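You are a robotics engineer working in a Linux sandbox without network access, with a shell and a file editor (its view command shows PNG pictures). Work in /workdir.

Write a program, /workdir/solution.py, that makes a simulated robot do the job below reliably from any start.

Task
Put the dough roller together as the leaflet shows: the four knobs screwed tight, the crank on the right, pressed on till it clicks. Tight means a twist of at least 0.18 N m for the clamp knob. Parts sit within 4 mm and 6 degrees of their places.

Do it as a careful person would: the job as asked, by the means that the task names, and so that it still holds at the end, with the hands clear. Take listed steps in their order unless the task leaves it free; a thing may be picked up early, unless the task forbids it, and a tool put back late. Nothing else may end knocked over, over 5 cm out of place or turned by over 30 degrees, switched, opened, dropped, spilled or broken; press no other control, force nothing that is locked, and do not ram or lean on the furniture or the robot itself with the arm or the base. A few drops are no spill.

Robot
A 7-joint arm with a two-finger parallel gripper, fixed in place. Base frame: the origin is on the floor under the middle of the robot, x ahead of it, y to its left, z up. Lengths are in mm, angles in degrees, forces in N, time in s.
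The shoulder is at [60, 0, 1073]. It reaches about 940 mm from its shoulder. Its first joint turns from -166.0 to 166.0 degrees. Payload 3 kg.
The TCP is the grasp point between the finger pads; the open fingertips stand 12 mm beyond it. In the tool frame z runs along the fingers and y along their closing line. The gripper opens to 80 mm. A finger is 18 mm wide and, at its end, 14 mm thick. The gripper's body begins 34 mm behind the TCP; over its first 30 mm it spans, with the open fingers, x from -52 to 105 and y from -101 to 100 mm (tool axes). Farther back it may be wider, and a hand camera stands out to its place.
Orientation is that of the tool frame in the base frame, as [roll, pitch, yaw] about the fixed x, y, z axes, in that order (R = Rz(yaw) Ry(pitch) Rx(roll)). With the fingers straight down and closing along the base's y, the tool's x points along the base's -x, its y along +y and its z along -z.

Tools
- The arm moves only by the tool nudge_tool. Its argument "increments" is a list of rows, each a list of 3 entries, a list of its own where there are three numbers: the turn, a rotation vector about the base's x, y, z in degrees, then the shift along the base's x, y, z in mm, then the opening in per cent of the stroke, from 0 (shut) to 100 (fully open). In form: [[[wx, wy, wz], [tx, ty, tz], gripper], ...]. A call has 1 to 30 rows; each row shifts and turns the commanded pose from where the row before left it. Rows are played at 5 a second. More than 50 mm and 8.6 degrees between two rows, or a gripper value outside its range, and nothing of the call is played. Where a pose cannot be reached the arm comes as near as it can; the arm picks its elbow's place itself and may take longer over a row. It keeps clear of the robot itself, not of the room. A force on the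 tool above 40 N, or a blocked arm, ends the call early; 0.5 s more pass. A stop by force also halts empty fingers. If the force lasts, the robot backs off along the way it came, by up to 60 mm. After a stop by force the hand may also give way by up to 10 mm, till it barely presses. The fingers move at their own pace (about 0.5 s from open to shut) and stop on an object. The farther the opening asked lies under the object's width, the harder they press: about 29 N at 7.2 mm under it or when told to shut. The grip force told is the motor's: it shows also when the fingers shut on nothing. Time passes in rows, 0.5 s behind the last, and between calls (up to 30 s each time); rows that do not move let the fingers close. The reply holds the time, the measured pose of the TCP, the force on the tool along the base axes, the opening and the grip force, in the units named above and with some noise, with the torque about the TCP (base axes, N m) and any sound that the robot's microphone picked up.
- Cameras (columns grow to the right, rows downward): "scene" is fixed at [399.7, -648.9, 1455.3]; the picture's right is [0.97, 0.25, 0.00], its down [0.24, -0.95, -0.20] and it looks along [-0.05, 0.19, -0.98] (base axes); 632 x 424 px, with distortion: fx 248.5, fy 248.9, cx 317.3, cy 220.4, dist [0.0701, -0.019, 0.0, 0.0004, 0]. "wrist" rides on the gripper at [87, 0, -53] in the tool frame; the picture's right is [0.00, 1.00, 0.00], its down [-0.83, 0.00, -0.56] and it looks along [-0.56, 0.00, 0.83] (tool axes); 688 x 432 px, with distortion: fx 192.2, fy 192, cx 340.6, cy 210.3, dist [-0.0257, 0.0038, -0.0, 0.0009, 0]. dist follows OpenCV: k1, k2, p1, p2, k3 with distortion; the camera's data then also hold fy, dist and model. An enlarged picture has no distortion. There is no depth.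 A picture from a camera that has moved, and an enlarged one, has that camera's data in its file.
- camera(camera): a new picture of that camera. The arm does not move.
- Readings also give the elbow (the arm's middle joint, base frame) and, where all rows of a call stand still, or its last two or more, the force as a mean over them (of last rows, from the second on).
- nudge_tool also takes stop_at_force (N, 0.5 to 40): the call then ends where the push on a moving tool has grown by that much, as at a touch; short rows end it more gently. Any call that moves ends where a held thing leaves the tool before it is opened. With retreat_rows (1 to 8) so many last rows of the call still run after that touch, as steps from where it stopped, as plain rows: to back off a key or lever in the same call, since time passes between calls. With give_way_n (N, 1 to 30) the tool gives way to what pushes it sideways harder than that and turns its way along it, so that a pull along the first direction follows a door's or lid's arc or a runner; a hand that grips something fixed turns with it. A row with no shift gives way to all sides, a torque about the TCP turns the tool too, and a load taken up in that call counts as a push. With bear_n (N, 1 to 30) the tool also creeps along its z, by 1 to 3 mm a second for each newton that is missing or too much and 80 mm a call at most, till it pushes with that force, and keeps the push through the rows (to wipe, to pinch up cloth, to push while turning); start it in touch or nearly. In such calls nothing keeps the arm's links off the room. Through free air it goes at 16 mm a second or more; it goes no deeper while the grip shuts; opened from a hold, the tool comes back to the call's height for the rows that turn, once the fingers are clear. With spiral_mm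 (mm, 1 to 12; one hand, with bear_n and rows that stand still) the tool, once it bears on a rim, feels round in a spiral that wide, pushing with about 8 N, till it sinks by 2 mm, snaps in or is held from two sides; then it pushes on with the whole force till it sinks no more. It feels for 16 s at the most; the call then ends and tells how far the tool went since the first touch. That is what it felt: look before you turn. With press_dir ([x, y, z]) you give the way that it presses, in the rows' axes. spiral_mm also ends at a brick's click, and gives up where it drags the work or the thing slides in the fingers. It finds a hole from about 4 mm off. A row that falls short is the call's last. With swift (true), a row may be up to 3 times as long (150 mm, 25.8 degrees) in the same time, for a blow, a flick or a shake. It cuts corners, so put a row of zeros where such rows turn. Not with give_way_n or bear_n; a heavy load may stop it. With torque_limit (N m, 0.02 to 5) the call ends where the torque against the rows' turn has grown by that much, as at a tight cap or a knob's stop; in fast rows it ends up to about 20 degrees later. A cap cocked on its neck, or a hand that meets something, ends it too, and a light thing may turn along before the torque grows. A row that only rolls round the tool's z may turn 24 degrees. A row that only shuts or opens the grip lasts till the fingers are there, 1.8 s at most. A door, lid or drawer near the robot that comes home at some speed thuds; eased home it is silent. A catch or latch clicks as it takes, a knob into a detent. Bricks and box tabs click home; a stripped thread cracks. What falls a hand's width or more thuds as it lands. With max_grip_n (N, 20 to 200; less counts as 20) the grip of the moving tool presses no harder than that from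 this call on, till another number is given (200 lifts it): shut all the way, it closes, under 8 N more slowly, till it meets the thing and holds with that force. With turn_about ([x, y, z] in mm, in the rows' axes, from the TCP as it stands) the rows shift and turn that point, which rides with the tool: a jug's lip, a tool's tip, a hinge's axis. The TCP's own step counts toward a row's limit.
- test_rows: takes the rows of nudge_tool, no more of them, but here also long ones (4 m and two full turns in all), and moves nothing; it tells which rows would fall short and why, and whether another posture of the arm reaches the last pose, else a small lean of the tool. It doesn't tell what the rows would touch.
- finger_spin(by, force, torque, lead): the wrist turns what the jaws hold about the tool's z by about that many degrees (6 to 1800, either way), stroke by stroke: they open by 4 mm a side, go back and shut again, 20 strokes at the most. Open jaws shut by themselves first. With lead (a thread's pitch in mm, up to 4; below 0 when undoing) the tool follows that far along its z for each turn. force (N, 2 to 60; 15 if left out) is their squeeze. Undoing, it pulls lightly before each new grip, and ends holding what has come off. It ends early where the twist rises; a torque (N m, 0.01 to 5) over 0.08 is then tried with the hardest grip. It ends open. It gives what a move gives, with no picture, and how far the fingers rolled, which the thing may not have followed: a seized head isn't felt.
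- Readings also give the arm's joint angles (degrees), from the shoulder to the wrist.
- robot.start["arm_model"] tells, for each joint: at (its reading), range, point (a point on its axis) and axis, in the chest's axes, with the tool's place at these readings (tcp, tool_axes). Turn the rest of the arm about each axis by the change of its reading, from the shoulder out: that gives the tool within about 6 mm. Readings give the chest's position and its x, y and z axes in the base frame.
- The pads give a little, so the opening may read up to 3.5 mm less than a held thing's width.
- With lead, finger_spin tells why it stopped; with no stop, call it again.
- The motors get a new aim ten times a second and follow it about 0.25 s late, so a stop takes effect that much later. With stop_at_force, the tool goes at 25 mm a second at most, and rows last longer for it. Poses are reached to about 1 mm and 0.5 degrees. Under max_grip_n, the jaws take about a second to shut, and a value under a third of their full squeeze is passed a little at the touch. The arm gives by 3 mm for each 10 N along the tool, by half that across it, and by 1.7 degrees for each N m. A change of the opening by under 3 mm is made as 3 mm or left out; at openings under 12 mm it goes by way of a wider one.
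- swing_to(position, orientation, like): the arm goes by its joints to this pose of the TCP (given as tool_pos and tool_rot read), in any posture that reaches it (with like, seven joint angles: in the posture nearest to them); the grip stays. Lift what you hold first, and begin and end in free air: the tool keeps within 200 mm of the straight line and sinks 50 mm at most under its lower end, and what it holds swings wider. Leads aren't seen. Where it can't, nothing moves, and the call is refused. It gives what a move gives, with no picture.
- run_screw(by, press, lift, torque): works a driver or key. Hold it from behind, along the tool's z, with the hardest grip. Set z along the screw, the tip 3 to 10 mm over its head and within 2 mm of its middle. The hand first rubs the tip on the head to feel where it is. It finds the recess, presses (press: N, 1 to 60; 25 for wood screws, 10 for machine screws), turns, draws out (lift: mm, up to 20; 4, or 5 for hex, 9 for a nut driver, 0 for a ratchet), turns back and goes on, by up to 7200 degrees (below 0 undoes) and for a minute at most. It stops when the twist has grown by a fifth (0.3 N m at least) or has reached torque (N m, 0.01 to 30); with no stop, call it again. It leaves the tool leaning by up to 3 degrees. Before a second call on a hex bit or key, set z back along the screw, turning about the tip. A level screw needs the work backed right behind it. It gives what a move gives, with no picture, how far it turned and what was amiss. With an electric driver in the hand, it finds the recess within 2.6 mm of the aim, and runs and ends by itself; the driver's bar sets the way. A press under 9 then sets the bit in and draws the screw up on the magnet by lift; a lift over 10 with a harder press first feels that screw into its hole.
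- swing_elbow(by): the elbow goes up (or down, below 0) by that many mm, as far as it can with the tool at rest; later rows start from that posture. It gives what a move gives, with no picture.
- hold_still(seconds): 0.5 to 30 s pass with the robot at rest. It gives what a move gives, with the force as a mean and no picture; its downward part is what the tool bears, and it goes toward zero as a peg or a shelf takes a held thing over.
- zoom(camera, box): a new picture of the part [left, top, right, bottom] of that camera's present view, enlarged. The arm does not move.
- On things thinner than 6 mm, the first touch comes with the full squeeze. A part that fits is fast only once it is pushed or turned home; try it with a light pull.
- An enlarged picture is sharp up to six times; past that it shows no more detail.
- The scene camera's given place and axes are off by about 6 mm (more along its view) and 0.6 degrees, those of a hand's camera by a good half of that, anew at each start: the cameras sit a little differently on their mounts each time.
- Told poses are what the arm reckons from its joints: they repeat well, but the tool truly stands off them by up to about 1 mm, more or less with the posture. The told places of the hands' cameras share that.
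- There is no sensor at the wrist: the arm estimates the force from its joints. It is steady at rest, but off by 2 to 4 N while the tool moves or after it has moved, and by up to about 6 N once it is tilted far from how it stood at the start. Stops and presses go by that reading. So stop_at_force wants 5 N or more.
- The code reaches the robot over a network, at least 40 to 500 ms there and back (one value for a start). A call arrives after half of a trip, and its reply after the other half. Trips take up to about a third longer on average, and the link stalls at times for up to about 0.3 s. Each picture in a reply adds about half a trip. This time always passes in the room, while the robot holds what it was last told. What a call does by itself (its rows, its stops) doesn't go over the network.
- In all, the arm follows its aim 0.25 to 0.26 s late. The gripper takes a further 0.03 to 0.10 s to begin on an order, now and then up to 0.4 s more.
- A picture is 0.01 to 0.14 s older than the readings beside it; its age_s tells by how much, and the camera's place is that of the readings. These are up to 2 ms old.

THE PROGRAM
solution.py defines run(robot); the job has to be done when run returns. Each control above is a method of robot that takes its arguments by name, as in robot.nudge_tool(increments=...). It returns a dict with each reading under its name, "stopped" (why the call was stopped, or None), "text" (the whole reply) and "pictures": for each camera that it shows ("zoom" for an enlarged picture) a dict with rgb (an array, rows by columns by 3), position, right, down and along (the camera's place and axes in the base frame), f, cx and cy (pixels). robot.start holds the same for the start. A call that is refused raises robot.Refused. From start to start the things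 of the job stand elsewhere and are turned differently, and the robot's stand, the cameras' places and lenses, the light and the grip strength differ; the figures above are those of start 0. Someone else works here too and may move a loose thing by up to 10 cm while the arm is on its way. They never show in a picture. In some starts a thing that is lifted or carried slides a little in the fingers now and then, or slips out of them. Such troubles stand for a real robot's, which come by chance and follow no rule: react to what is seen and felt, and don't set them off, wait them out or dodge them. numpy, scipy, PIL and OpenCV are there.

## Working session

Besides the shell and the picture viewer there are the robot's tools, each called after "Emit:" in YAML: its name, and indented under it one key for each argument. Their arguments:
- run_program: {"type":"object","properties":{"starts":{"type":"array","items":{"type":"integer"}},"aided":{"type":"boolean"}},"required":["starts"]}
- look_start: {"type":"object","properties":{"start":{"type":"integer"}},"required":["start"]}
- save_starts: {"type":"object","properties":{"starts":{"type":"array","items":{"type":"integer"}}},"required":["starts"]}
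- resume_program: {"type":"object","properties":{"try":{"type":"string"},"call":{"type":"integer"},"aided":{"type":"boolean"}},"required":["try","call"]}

Start 0 reads:
t: 0.0
tool_pos: [115.6, -432.3, 1042.7]
tool_rot: [-180.0, 0.0, -180.0]
contact_force: [0.0, 0.0, 0.0]
wrist_torque: [0.01, 0.01, -0.01]
gripper_width: 79.9
grip_force: 0.1
joint angles: [-80.7, -17.3, -1.9, 141.8, -0.6, 55.5, -82.2]
elbow: [54.9, 15.0, 1399.2]
chest position: [-0.1, -0.1, 1073.0]
chest axes: [[1.0, 0.0, 0.0], [0.0, 1.0, 0.0], [0.0, 0.0, 1.0]]
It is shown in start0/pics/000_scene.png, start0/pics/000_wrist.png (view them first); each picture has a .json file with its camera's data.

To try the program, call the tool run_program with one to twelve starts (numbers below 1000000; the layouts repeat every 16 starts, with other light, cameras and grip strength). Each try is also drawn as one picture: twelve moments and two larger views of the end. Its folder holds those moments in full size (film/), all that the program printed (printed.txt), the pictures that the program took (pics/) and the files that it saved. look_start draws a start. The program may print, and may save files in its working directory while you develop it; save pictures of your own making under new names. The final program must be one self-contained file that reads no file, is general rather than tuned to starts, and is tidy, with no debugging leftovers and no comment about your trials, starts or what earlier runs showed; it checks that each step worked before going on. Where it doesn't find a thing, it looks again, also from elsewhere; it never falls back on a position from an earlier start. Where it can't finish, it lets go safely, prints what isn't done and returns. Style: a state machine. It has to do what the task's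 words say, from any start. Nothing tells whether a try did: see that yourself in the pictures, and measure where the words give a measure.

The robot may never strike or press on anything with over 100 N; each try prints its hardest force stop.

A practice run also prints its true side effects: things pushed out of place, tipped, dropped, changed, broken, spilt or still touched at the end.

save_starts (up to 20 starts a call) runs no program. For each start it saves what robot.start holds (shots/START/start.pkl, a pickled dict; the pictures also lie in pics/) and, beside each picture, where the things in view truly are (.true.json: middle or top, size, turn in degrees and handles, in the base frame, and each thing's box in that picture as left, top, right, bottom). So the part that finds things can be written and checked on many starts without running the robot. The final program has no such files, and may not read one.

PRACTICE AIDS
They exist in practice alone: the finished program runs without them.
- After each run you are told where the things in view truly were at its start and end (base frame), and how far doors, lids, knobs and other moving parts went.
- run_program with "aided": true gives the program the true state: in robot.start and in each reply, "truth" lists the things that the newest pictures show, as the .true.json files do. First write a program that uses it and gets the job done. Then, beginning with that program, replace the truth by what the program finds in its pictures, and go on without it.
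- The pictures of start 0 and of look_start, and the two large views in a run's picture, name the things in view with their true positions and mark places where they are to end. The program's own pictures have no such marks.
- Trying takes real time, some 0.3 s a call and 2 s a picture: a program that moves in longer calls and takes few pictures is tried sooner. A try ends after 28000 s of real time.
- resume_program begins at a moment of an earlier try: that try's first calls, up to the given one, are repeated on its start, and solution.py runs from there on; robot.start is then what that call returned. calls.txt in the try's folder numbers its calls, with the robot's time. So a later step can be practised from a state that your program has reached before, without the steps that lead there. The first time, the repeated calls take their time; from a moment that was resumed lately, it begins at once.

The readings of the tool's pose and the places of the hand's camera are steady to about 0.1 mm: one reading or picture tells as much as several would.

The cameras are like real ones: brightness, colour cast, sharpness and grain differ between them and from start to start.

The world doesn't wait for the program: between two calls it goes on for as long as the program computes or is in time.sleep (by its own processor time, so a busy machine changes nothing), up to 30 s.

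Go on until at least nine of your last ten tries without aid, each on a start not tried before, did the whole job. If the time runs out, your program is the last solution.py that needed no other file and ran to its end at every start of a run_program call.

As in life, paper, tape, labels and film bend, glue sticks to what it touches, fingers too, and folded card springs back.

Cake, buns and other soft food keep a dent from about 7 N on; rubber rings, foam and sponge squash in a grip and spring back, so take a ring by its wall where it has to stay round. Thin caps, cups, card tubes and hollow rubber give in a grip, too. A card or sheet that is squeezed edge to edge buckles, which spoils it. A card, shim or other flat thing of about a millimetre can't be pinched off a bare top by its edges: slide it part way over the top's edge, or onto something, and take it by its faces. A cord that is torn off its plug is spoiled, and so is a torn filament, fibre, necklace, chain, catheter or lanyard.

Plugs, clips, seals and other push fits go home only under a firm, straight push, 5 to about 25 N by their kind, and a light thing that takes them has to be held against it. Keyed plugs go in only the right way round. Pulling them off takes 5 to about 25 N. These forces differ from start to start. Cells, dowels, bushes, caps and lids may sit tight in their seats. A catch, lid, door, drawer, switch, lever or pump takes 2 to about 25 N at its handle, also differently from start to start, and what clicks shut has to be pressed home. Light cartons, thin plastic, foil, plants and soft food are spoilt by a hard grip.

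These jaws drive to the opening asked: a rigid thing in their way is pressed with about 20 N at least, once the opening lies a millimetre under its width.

```bash
cd /workdir && ls -laR . | head -50 && cat start0/pics/*.json
```

```text
.:
total 16
drwxr-xr-x  4 agent agent 4096 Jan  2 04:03 .
drwxr-xr-x 22 root  root  4096 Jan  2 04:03 ..
drwxr-xr-x  2 agent agent 4096 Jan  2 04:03 pics
drwxr-xr-x  3 agent agent 4096 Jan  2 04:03 start0

./pics:
total 8
drwxr-xr-x 2 agent agent 4096 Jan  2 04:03 .
drwxr-xr-x 4 agent agent 4096 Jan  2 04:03 ..

./start0:
total 12
drwxr-xr-x 3 agent agent 4096 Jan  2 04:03 .
drwxr-xr-x 4 agent agent 4096 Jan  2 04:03 ..
drwxr-xr-x 2 agent agent 4096 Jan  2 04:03 pics

./start0/pics:
total 820
drwxr-xr-x 2 agent agent   4096 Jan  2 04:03 .
drwxr-xr-x 3 agent agent   4096 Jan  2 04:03 ..
-rw-r--r-- 1 agent agent    270 Jan  1  1970 000_scene.json
-rw-r--r-- 1 agent agent 437534 Jan  1  1970 000_scene.png
-rw-r--r-- 1 agent agent    266 Jan  1  1970 000_wrist.json
-rw-r--r-- 1 agent agent 382517 Jan  1  1970 000_wrist.png
{"position": [399.7, -648.9, 1455.3], "right": [0.9694, 0.2456, 0.0], "down": [0.2407, -0.9501, -0.1986], "along": [-0.0488, 0.1925, -0.9801], "f": 248.5, "cx": 317.3, "cy": 220.4, "fy": 248.9, "dist": [0.0701, -0.019, 0.0, 0.0004, 0], "model": "radial", "age_s": 0.049}{"position": [29.1, -433.4, 1095.6], "right": [-0.0003, 1.0, -0.0002], "down": [0.8267, 0.0003, 0.5627], "along": [0.5628, 0.0, -0.8267], "f": 192.2, "cx": 340.6, "cy": 210.3, "fy": 192.0, "dist": [-0.0257, 0.0038, -0.0, 0.0009, 0], "model": "radial", "age_s": 0.04}
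```

View /workdir/start0/pics/000_scene.png

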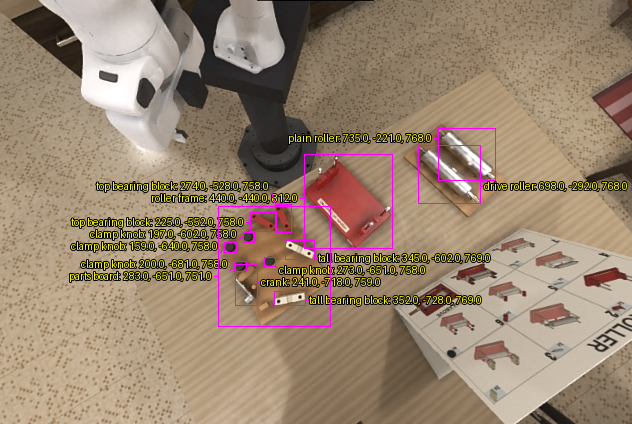

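View /workdir/start0/pics/000_wrist.png

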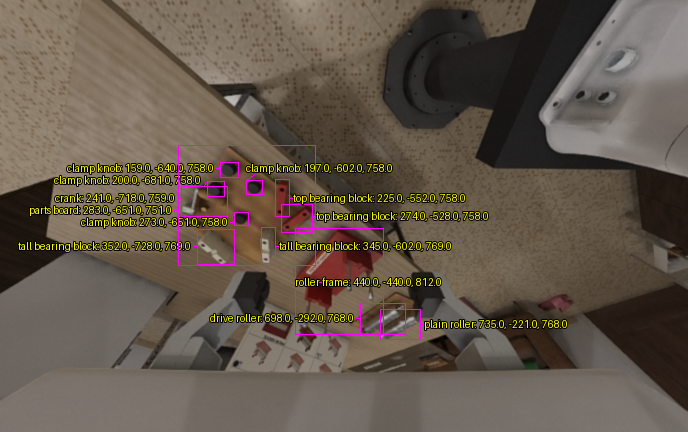

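```bash
cd /workdir && cat > solution.py <<'EOF'
import numpy as np
def run(robot):
    print({k:(v if k!='pictures' else list(v)) for k,v in robot.start.items()})
    for box in ([390,220,632,424],[400,230,520,330],[480,220,632,330],[420,310,560,424],[500,290,632,424],[295,145,405,255],[210,195,335,330],[400,115,510,225]):
        r=robot.zoom(camera="scene",box=box)
        p=r['pictures']['zoom']
        print(p['rgb'].shape,{k:v for k,v in p.items() if k!='rgb'})
    print(r['text'])
EOF
nproc; free -g; python3 -c "import cv2,scipy,numpy,sys;print(cv2.__version__,scipy.__version__,numpy.__version__,sys.version)"; pip list 2>/dev/null
```

```text
2
               total        used        free      shared  buff/cache   available
Mem:               3           0           3           0           0           3
Swap:              0           0           0
4.12.0 1.16.1 2.3.5 3.13.15 (main, Aug  5 2026, 12:25:43) [GCC 15.3.0]
```

Emit:
run_program:
  starts: [0]
  aided: true

```text
start 0: the program ran to its end; ended at 1 s after 8 calls; force stops 0; side effects: none; picture: runs/001_start0/film.png
truly, at the start (base frame, mm): roller frame middle [440.0, -440.0, 812.0], turned -34.0 degrees; drive roller middle [698.0, -292.0, 768.0], turned -124.0 degrees; plain roller middle [735.0, -221.0, 768.0], turned -124.0 degrees; tall bearing block middle [345.0, -602.0, 769.0], turned 80.0 degrees; top bearing block middle [274.0, -528.0, 758.0], turned -141.0 degrees; tall bearing block middle [352.0, -728.0, 769.0], turned 115.0 degrees; top bearing block middle [225.0, -552.0, 758.0], turned -105.0 degrees; clamp knob middle [197.0, -602.0, 758.0], turned -135.0 degrees; clamp knob middle [159.0, -640.0, 758.0], turned -135.0 degrees; clamp knob middle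 [273.0, -651.0, 758.0], turned -180.0 degrees; clamp knob middle [200.0, -681.0, 758.0], turned -135.0 degrees; crank middle [241.0, -718.0, 759.0], turned 149.0 degrees; parts board middle [283.0, -651.0, 751.0], turned -135.0 degrees
truly, at the end (base frame, mm): roller frame middle [440.0, -440.0, 812.0], turned -34.0 degrees; drive roller middle [698.0, -292.0, 768.0], turned -124.0 degrees; plain roller middle [735.0, -221.0, 768.0], turned -124.0 degrees; tall bearing block middle [345.0, -602.0, 769.0], turned 80.0 degrees; top bearing block middle [274.0, -528.0, 758.0], turned -141.0 degrees; tall bearing block middle [352.0, -728.0, 769.0], turned 115.0 degrees; top bearing block middle [225.0, -552.0, 758.0], turned -105.0 degrees; clamp knob middle [197.0, -602.0, 758.0], turned -135.0 degrees; clamp knob middle [159.0, -640.0, 758.0], turned -135.0 degrees; clamp knob middle [273.0, -651.0, 758.0], turned -180.0 degrees; clamp knob middle [200.0, -681.0, 758.0], turned -135.0 degrees; crank middle [241.0, -718.0, 759.0], turned 149.0 degrees; parts board middle [283.0, -651.0, 751.0], turned -135.0 degrees
.0, 0.0, 0.0], [44.8, 92.9, 301.6], [54.7, 14.8, 326.2], [103.4, -345.1, 176.7], [103.4, -345.1, 176.7], [115.5, -432.3, 69.7]], 'axis': [[0.0, 0.0, 1.0], [0.9868, 0.1618, 0.0], [-0.0482, 0.294, 0.9546], [0.9915, 0.1299, 0.0101], [0.1127, -0.8163, -0.5665], [0.9907, 0.1362, 0.0008], [0.0008, -0.0002, -1.0]], 'slides': [False, False, False, False, False, False, False], 'tcp': [115.6, -432.3, -30.3], 'tool_axes': [[-1.0, 0.0002, -0.0008], [0.0002, 1.0, -0.0002], [0.0008, -0.0002, -1.0]]}}
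(421, 632, 3) {'position': array([ 399.7, -648.9, 1455.3]), 'right': array([0.9694, 0.2456, 0.    ]), 'down': array([ 0.2407, -0.9501, -0.1986]), 'along': array([-0.0488,  0.1925, -0.9801]), 'f': 534.4, 'cx': -48.9, 'cy': 0.8, 'age_s': 0.029}
(421, 632, 3) {'position': array([ 399.7, -648.9, 1455.3]), 'right': array([0.9694, 0.2456, 0.    ]), 'down': array([ 0.2407, -0.9501, -0.1986]), 'along': array([-0.0488,  0.1925, -0.9801]), 'f': 1067.5, 'cx': -278.1, 'cy': -39.9, 'age_s': 0.028}
(421, 632, 3) {'position': array([ 399.7, -648.9, 1455.3]), 'right': array([0.9694, 0.2456, 0.    ]), 'down': array([ 0.2407, -0.9501, -0.1986]), 'along': array([-0.0488,  0.1925, -0.9801]), 'f': 986.4, 'cx': -583.7, 'cy': 1.5, 'age_s': 0.042}
(421, 632, 3) {'position': array([ 399.7, -648.9, 1455.3]), 'right': array([0.9694, 0.2456, 0.    ]), 'down': array([ 0.2407, -0.9501, -0.1986]), 'along': array([-0.0488,  0.1925, -0.9801]), 'f': 954.1, 'cx': -315.9, 'cy': -327.0, 'age_s': 0.021}
(421, 632, 3) {'position': array([ 399.7, -648.9, 1455.3]), 'right': array([0.9694, 0.2456, 0.    ]), 'down': array([ 0.2407, -0.9501, -0.1986]), 'along': array([-0.0488,  0.1925, -0.9801]), 'f': 821.8, 'cx': -414.8, 'cy': -216.4, 'age_s': 0.044}
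(421, 632, 3) {'position': array([ 399.7, -648.9, 1455.3]), 'right': array([0.9694, 0.2456, 0.    ]), 'down': array([ 0.2407, -0.9501, -0.1986]), 'along': array([-0.0488,  0.1925, -0.9801]), 'f': 958.2, 'cx': 191.4, 'cy': 288.4, 'age_s': 0.048}
(421, 632, 3) {'position': array([ 399.7, -648.9, 1455.3]), 'right': array([0.9694, 0.2456, 0.    ]), 'down': array([ 0.2407, -0.9501, -0.1986]), 'along': array([-0.0488,  0.1925, -0.9801]), 'f': 784.8, 'cx': 455.4, 'cy': 79.9, 'age_s': 0.027}
(421, 632, 3) {'position': array([ 399.7, -648.9, 1455.3]), 'right': array([0.9694, 0.2456, 0.    ]), 'down': array([ 0.2407, -0.9501, -0.1986]), 'along': array([-0.0488,  0.1925, -0.9801]), 'f': 970.3, 'cx': -206.4, 'cy': 403.4, 'age_s': 0.05}
3.90 times; it has an f, cx and cy of its own
```

Emit:
save_starts:
  starts: [0,1,2,3,4,5,6,7,8,9,10,11,12,13,14,15]

```text
shots/0: start.pkl, pics/000_scene.true.json, pics/000_wrist.true.json
shots/1: start.pkl, pics/000_scene.true.json, pics/000_wrist.true.json
shots/2: start.pkl, pics/000_scene.true.json, pics/000_wrist.true.json
shots/3: start.pkl, pics/000_scene.true.json, pics/000_wrist.true.json
shots/4: start.pkl, pics/000_scene.true.json, pics/000_wrist.true.json
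shots/5: start.pkl, pics/000_scene.true.json, pics/000_wrist.true.json
shots/6: start.pkl, pics/000_scene.true.json, pics/000_wrist.true.json
shots/7: start.pkl, pics/000_scene.true.json, pics/000_wrist.true.json
shots/8: start.pkl, pics/000_scene.true.json, pics/000_wrist.true.json
shots/9: start.pkl, pics/000_scene.true.json, pics/000_wrist.true.json
shots/10: start.pkl, pics/000_scene.true.json, pics/000_wrist.true.json
shots/11: start.pkl, pics/000_scene.true.json, pics/000_wrist.true.json
shots/12: start.pkl, pics/000_scene.true.json, pics/000_wrist.true.json
shots/13: start.pkl, pics/000_scene.true.json, pics/000_wrist.true.json
shots/14: start.pkl, pics/000_scene.true.json, pics/000_wrist.true.json
shots/15: start.pkl, pics/000_scene.true.json, pics/000_wrist.true.json
```

```bash
cd /workdir && ls -R runs/001_start0; cat runs/001_start0/printed.txt | head -c 9000; echo; cat shots/0/pics/000_scene.true.json; cat runs/001_start0/calls.txt
```

```text
runs/001_start0:
calls.txt
film
film.png
pics
printed.txt
solution.py

runs/001_start0/film:
00_0s.png
01_0s.png
02_0s.png
03_0s.png
04_0s.png
05_0s.png
06_1s.png
07_1s.png
08_1s.png
09_1s.png
10_1s.png
11_1s.png

runs/001_start0/pics:
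000_scene.json
000_scene.png
000_wrist.json
000_wrist.png
001_zoom.json
001_zoom.png
002_zoom.json
002_zoom.png
003_zoom.json
003_zoom.png
004_zoom.json
004_zoom.png
005_zoom.json
005_zoom.png
006_zoom.json
006_zoom.png
007_zoom.json
007_zoom.png
008_zoom.json
008_zoom.png
{'stopped': None, 'text': 't: 0.0\ntool_pos: [115.6, -432.3, 1042.7]\ntool_rot: [-180.0, 0.0, -180.0]\ncontact_force: [0.0, 0.0, 0.0]\nwrist_torque: [0.01, 0.01, -0.01]\ngripper_width: 79.9\ngrip_force: 0.1\njoint angles: [-80.7, -17.3, -1.9, 141.8, -0.6, 55.5, -82.2]\nelbow: [54.9, 15.0, 1399.2]\nchest position: [-0.1, -0.1, 1073.0]\nchest axes: [[1.0, 0.0, 0.0], [0.0, 1.0, 0.0], [0.0, 0.0, 1.0]]', 't': 0.0, 'tool_pos': [115.6, -432.3, 1042.7], 'tool_rot': [-180.0, 0.0, -180.0], 'contact_force': [0.0, 0.0, 0.0], 'wrist_torque': [0.01, 0.01, -0.01], 'gripper_width': 79.9, 'grip_force': 0.1, 'joint angles': [-80.7, -17.3, -1.9, 141.8, -0.6, 55.5, -82.2], 'elbow': [54.9, 15.0, 1399.2], 'chest position': [-0.1, -0.1, 1073.0], 'chest axes': [[1.0, 0.0, 0.0], [0.0, 1.0, 0.0], [0.0, 0.0, 1.0]], 'truth': [{'name': 'roller frame', 'centre': [440.0, -440.0, 812.0], 'size': [220.0, 140.0, 144.0], 'yaw': -34.0, 'tilt': 0, 'foot_top_z': [740.0, 884.0]}, {'name': 'drive roller', 'centre': [698.0, -292.0, 768.0], 'size': [40.0, 40.0, 216.0], 'yaw': -124.0, 'tilt': 90, 'foot_top_z': [747.0, 789.0]}, {'name': 'plain roller', 'centre': [735.0, -221.0, 768.0], 'size': [40.0, 40.0, 198.0], 'yaw': -124.0, 'tilt': 90, 'foot_top_z': [747.0, 789.0]}, {'name': 'tall bearing block', 'centre': [345.0, -602.0, 769.0], 'size': [16.0, 76.0, 42.0], 'yaw': 80.0, 'tilt': 0, 'foot_top_z': [748.0, 790.0]}, {'name': 'top bearing block', 'centre': [274.0, -528.0, 758.0], 'size': [16.0, 76.0, 20.0], 'yaw': -141.0, 'tilt': 0, 'foot_top_z':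 [748.0, 768.0]}, {'name': 'tall bearing block', 'centre': [352.0, -728.0, 769.0], 'size': [16.0, 76.0, 42.0], 'yaw': 115.0, 'tilt': 0, 'foot_top_z': [748.0, 790.0]}, {'name': 'top bearing block', 'centre': [225.0, -552.0, 758.0], 'size': [16.0, 76.0, 20.0], 'yaw': -105.0, 'tilt': 0, 'foot_top_z': [748.0, 768.0]}, {'name': 'clamp knob', 'centre': [197.0, -602.0, 758.0], 'size': [26.0, 26.0, 20.0], 'yaw': -135.0, 'tilt': 0, 'foot_top_z': [748.0, 768.0]}, {'name': 'clamp knob', 'centre': [159.0, -640.0, 758.0], 'size': [26.0, 26.0, 20.0], 'yaw': -135.0, 'tilt': 0, 'foot_top_z': [748.0, 768.0]}, {'name': 'clamp knob', 'centre': [273.0, -651.0, 758.0], 'size': [26.0, 26.0, 20.0], 'yaw': -180.0, 'tilt': 0, 'foot_top_z': [748.0, 768.0]}, {'name': 'clamp knob', 'centre': [200.0, -681.0, 758.0], 'size': [26.0, 26.0, 20.0], 'yaw': -135.0, 'tilt': 0, 'foot_top_z': [748.0, 768.0]}, {'name': 'crank', 'centre': [241.0, -718.0, 759.0], 'size': [78.0, 24.0, 72.0], 'yaw': 149.0, 'tilt': 90, 'foot_top_z': [745.0, 773.0]}, {'name': 'parts board', 'centre': [283.0, -651.0, 751.0], 'size': [210.0, 250.0, 22.0], 'yaw': -135.0, 'tilt': 0, 'foot_top_z': [740.0, 762.0]}], 'pictures': ['scene', 'wrist'], 'arm_model': {'at': [-80.69, -17.34, -1.94, 141.84, -0.65, 55.47, -82.16], 'range': [[-164.0, 164.0], [-99.0, 99.0], [-164.0, 164.0], [6.0, 174.0], [-164.0, 164.0], [-33.0, 179.0], [-209.0, 119.0]], 'point': [[60.0, 0.0, 0.0], [60.0, 0.0, 0.0], [44.8, 92.9, 301.6], [54.7, 14.8, 326.2], [103.4, -345.1, 176.7], [103.4, -345.1, 176.7], [115.5, -432.3, 69.7]], 'axis': [[0.0, 0.0, 1.0], [0.9868, 0.1618, 0.0], [-0.0482, 0.294, 0.9546], [0.9915, 0.1299, 0.0101], [0.1127, -0.8163, -0.5665], [0.9907, 0.1362, 0.0008], [0.0008, -0.0002, -1.0]], 'slides': [False, False, False, False, False, False, False], 'tcp':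 [115.6, -432.3, -30.3], 'tool_axes': [[-1.0, 0.0002, -0.0008], [0.0002, 1.0, -0.0002], [0.0008, -0.0002, -1.0]]}}
(421, 632, 3) {'position': array([ 399.7, -648.9, 1455.3]), 'right': array([0.9694, 0.2456, 0.    ]), 'down': array([ 0.2407, -0.9501, -0.1986]), 'along': array([-0.0488,  0.1925, -0.9801]), 'f': 534.4, 'cx': -48.9, 'cy': 0.8, 'age_s': 0.029}
(421, 632, 3) {'position': array([ 399.7, -648.9, 1455.3]), 'right': array([0.9694, 0.2456, 0.    ]), 'down': array([ 0.2407, -0.9501, -0.1986]), 'along': array([-0.0488,  0.1925, -0.9801]), 'f': 1067.5, 'cx': -278.1, 'cy': -39.9, 'age_s': 0.028}
(421, 632, 3) {'position': array([ 399.7, -648.9, 1455.3]), 'right': array([0.9694, 0.2456, 0.    ]), 'down': array([ 0.2407, -0.9501, -0.1986]), 'along': array([-0.0488,  0.1925, -0.9801]), 'f': 986.4, 'cx': -583.7, 'cy': 1.5, 'age_s': 0.042}
(421, 632, 3) {'position': array([ 399.7, -648.9, 1455.3]), 'right': array([0.9694, 0.2456, 0.    ]), 'down': array([ 0.2407, -0.9501, -0.1986]), 'along': array([-0.0488,  0.1925, -0.9801]), 'f': 954.1, 'cx': -315.9, 'cy': -327.0, 'age_s': 0.021}
(421, 632, 3) {'position': array([ 399.7, -648.9, 1455.3]), 'right': array([0.9694, 0.2456, 0.    ]), 'down': array([ 0.2407, -0.9501, -0.1986]), 'along': array([-0.0488,  0.1925, -0.9801]), 'f': 821.8, 'cx': -414.8, 'cy': -216.4, 'age_s': 0.044}
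(421, 632, 3) {'position': array([ 399.7, -648.9, 1455.3]), 'right': array([0.9694, 0.2456, 0.    ]), 'down': array([ 0.2407, -0.9501, -0.1986]), 'along': array([-0.0488,  0.1925, -0.9801]), 'f': 958.2, 'cx': 191.4, 'cy': 288.4, 'age_s': 0.048}
(421, 632, 3) {'position': array([ 399.7, -648.9, 1455.3]), 'right': array([0.9694, 0.2456, 0.    ]), 'down': array([ 0.2407, -0.9501, -0.1986]), 'along': array([-0.0488,  0.1925, -0.9801]), 'f': 784.8, 'cx': 455.4, 'cy': 79.9, 'age_s': 0.027}
(421, 632, 3) {'position': array([ 399.7, -648.9, 1455.3]), 'right': array([0.9694, 0.2456, 0.    ]), 'down': array([ 0.2407, -0.9501, -0.1986]), 'along': array([-0.0488,  0.1925, -0.9801]), 'f': 970.3, 'cx': -206.4, 'cy': 403.4, 'age_s': 0.05}
3.90 times; it has an f, cx and cy of its own

{"time_s": 0.0, "things": [{"name": "roller frame", "centre": [440.0, -440.0, 812.0], "size": [220.0, 140.0, 144.0], "yaw": -34.0, "tilt": 0, "foot_top_z": [740.0, 884.0], "box": [304, 154, 392, 248]}, {"name": "drive roller", "centre": [698.0, -292.0, 768.0], "size": [40.0, 40.0, 216.0], "yaw": -124.0, "tilt": 90, "foot_top_z": [747.0, 789.0], "box": [418, 145, 480, 203]}, {"name": "plain roller", "centre": [735.0, -221.0, 768.0], "size": [40.0, 40.0, 198.0], "yaw": -124.0, "tilt": 90, "foot_top_z": [747.0, 789.0], "box": [438, 128, 495, 180]}, {"name": "tall bearing block", "centre": [345.0, -602.0, 769.0], "size": [16.0, 76.0, 42.0], "yaw": 80.0, "tilt": 0, "foot_top_z": [748.0, 790.0], "box": [285, 240, 314, 259]}, {"name": "top bearing block", "centre": [274.0, -528.0, 758.0], "size": [16.0, 76.0, 20.0], "yaw": -141.0, "tilt": 0, "foot_top_z": [748.0, 768.0], "box": [275, 204, 291, 232]}, {"name": "tall bearing block", "centre": [352.0, -728.0, 769.0], "size": [16.0, 76.0, 42.0], "yaw": 115.0, "tilt":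 0, "foot_top_z": [748.0, 790.0], "box": [274, 291, 305, 305]}, {"name": "top bearing block", "centre": [225.0, -552.0, 758.0], "size": [16.0, 76.0, 20.0], "yaw": -105.0, "tilt": 0, "foot_top_z": [748.0, 768.0], "box": [250, 212, 276, 231]}, {"name": "clamp knob", "centre": [197.0, -602.0, 758.0], "size": [26.0, 26.0, 20.0], "yaw": -135.0, "tilt": 0, "foot_top_z": [748.0, 768.0], "box": [243, 232, 254, 242]}, {"name": "clamp knob", "centre": [159.0, -640.0, 758.0], "size": [26.0, 26.0, 20.0], "yaw": -135.0, "tilt": 0, "foot_top_z": [748.0, 768.0], "box": [224, 242, 236, 252]}, {"name": "clamp knob", "centre": [273.0, -651.0, 758.0], "size": [26.0, 26.0, 20.0], "yaw": -180.0, "tilt": 0, "foot_top_z": [748.0, 768.0], "box": [264, 257, 275, 266]}, {"name": "clamp knob", "centre": [200.0, -681.0, 758.0], "size": [26.0, 26.0, 20.0], "yaw": -135.0, "tilt": 0, "foot_top_z": [748.0, 768.0], "box": [234, 261, 246, 271]}, {"name": "crank", "centre": [241.0, -718.0, 759.0], "size": [78.0, 24.0, 72.0], "yaw": 149.0, "tilt": 90, "foot_top_z": [745.0, 773.0], "box": [235, 264, 257, 305]}, {"name": "parts board", "centre": [283.0, -651.0, 751.0], "size": [210.0, 250.0, 22.0], "yaw": -135.0, "tilt": 0, "foot_top_z": [740.0, 762.0], "box": [218, 206, 330, 326]}]}1 0.1 s zoom
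2 0.3 s zoom
3 0.5 s zoom
4 0.6 s zoom
5 0.8 s zoom
6 1.0 s zoom
7 1.2 s zoom
8 1.4 s zoom
```

View /workdir/runs/001_start0/pics/001_zoom.png

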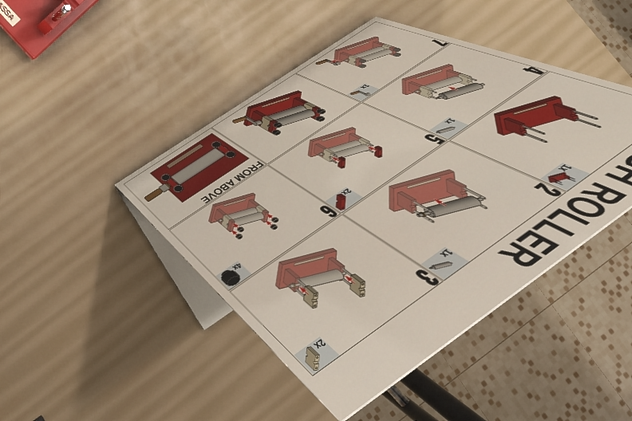

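View /workdir/runs/001_start0/pics/006_zoom.png

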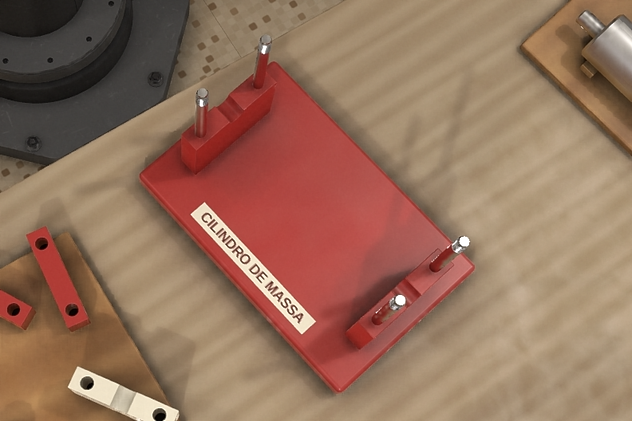

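View /workdir/runs/001_start0/pics/007_zoom.png

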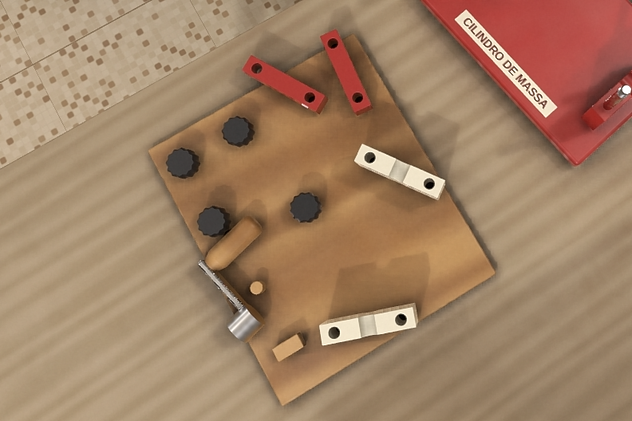

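View /workdir/runs/001_start0/pics/008_zoom.png

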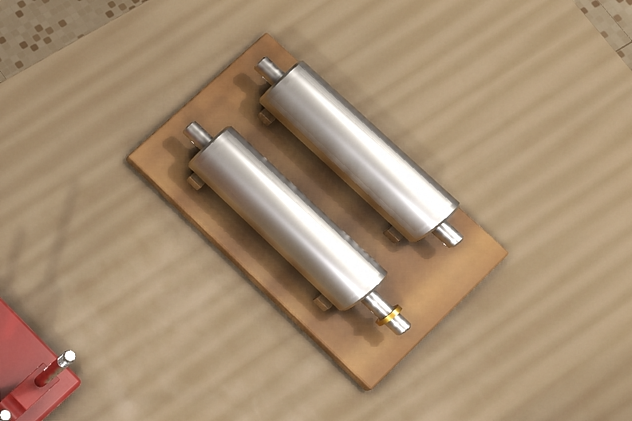

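View /workdir/runs/001_start0/film.png

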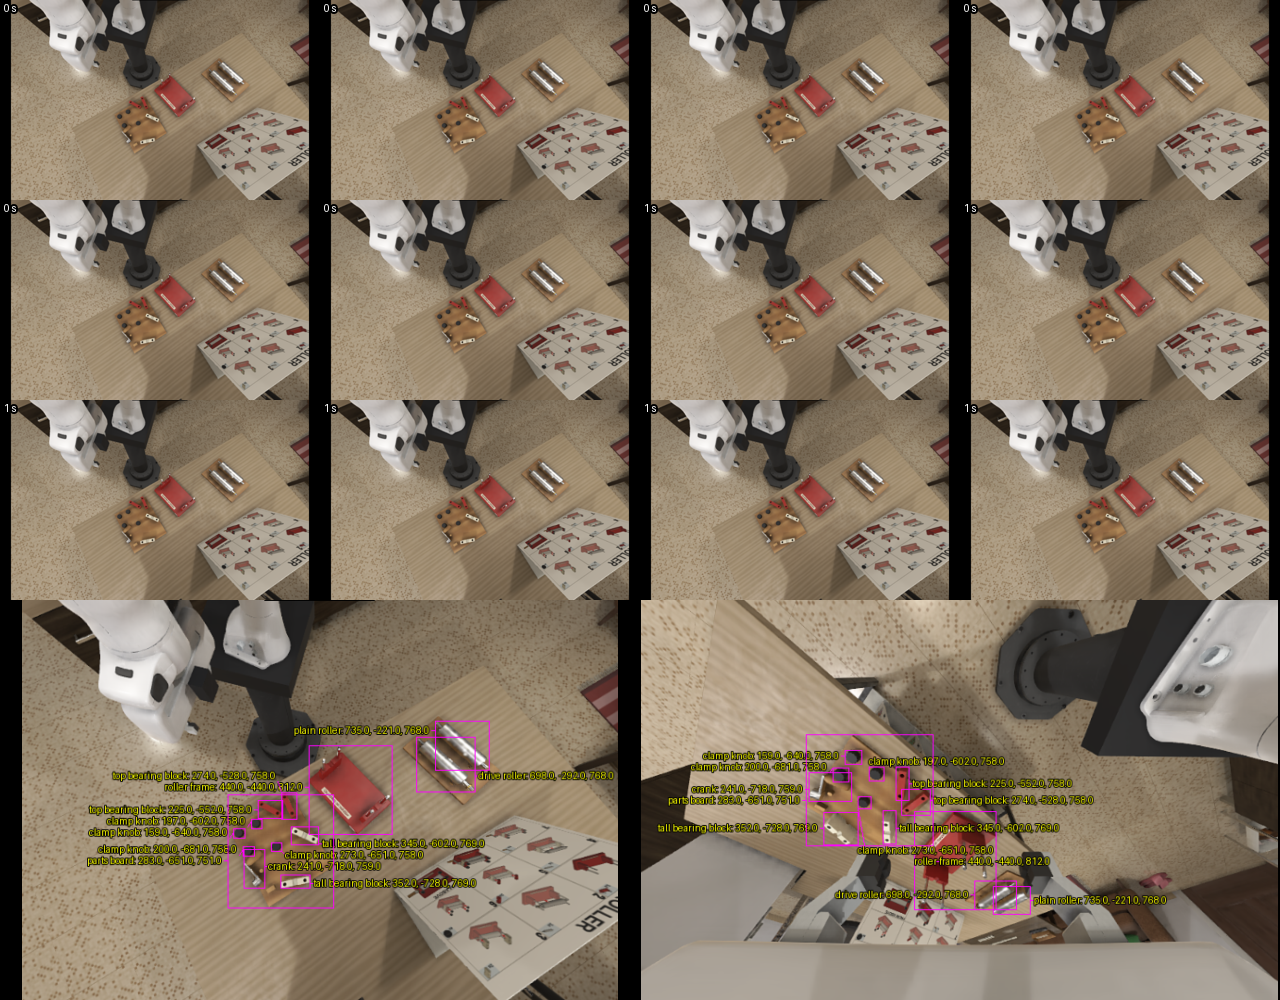

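```bash
cd /workdir && python3 -c "
from PIL import Image
ims=[Image.open(f'runs/001_start0/pics/00{i}_zoom.png').rotate(180).resize((1264,842),Image.LANCZOS) for i in (2,3,4,5)]
for i,im in enumerate(ims): im.save(f'pics/leaf{i}.png')
import glob
W=Image.new('RGB',(632*3,424*3))
for k in range(9):
    W.paste(Image.open(f'shots/{k}/pics/000_scene.png').resize((632,424)),((k%3)*632,(k//3)*424))
W.save('pics/all0.png')
W=Image.new('RGB',(632*3,424*3))
for k in range(9,16):
    W.paste(Image.open(f'shots/{k}/pics/000_scene.png').resize((632,424)),(((k-9)%3)*632,((k-9)//3)*424))
W.save('pics/all1.png')
"; ls shots/1/pics
```

```text
000_scene.json
000_scene.png
000_scene.true.json
000_wrist.json
000_wrist.png
000_wrist.true.json
```

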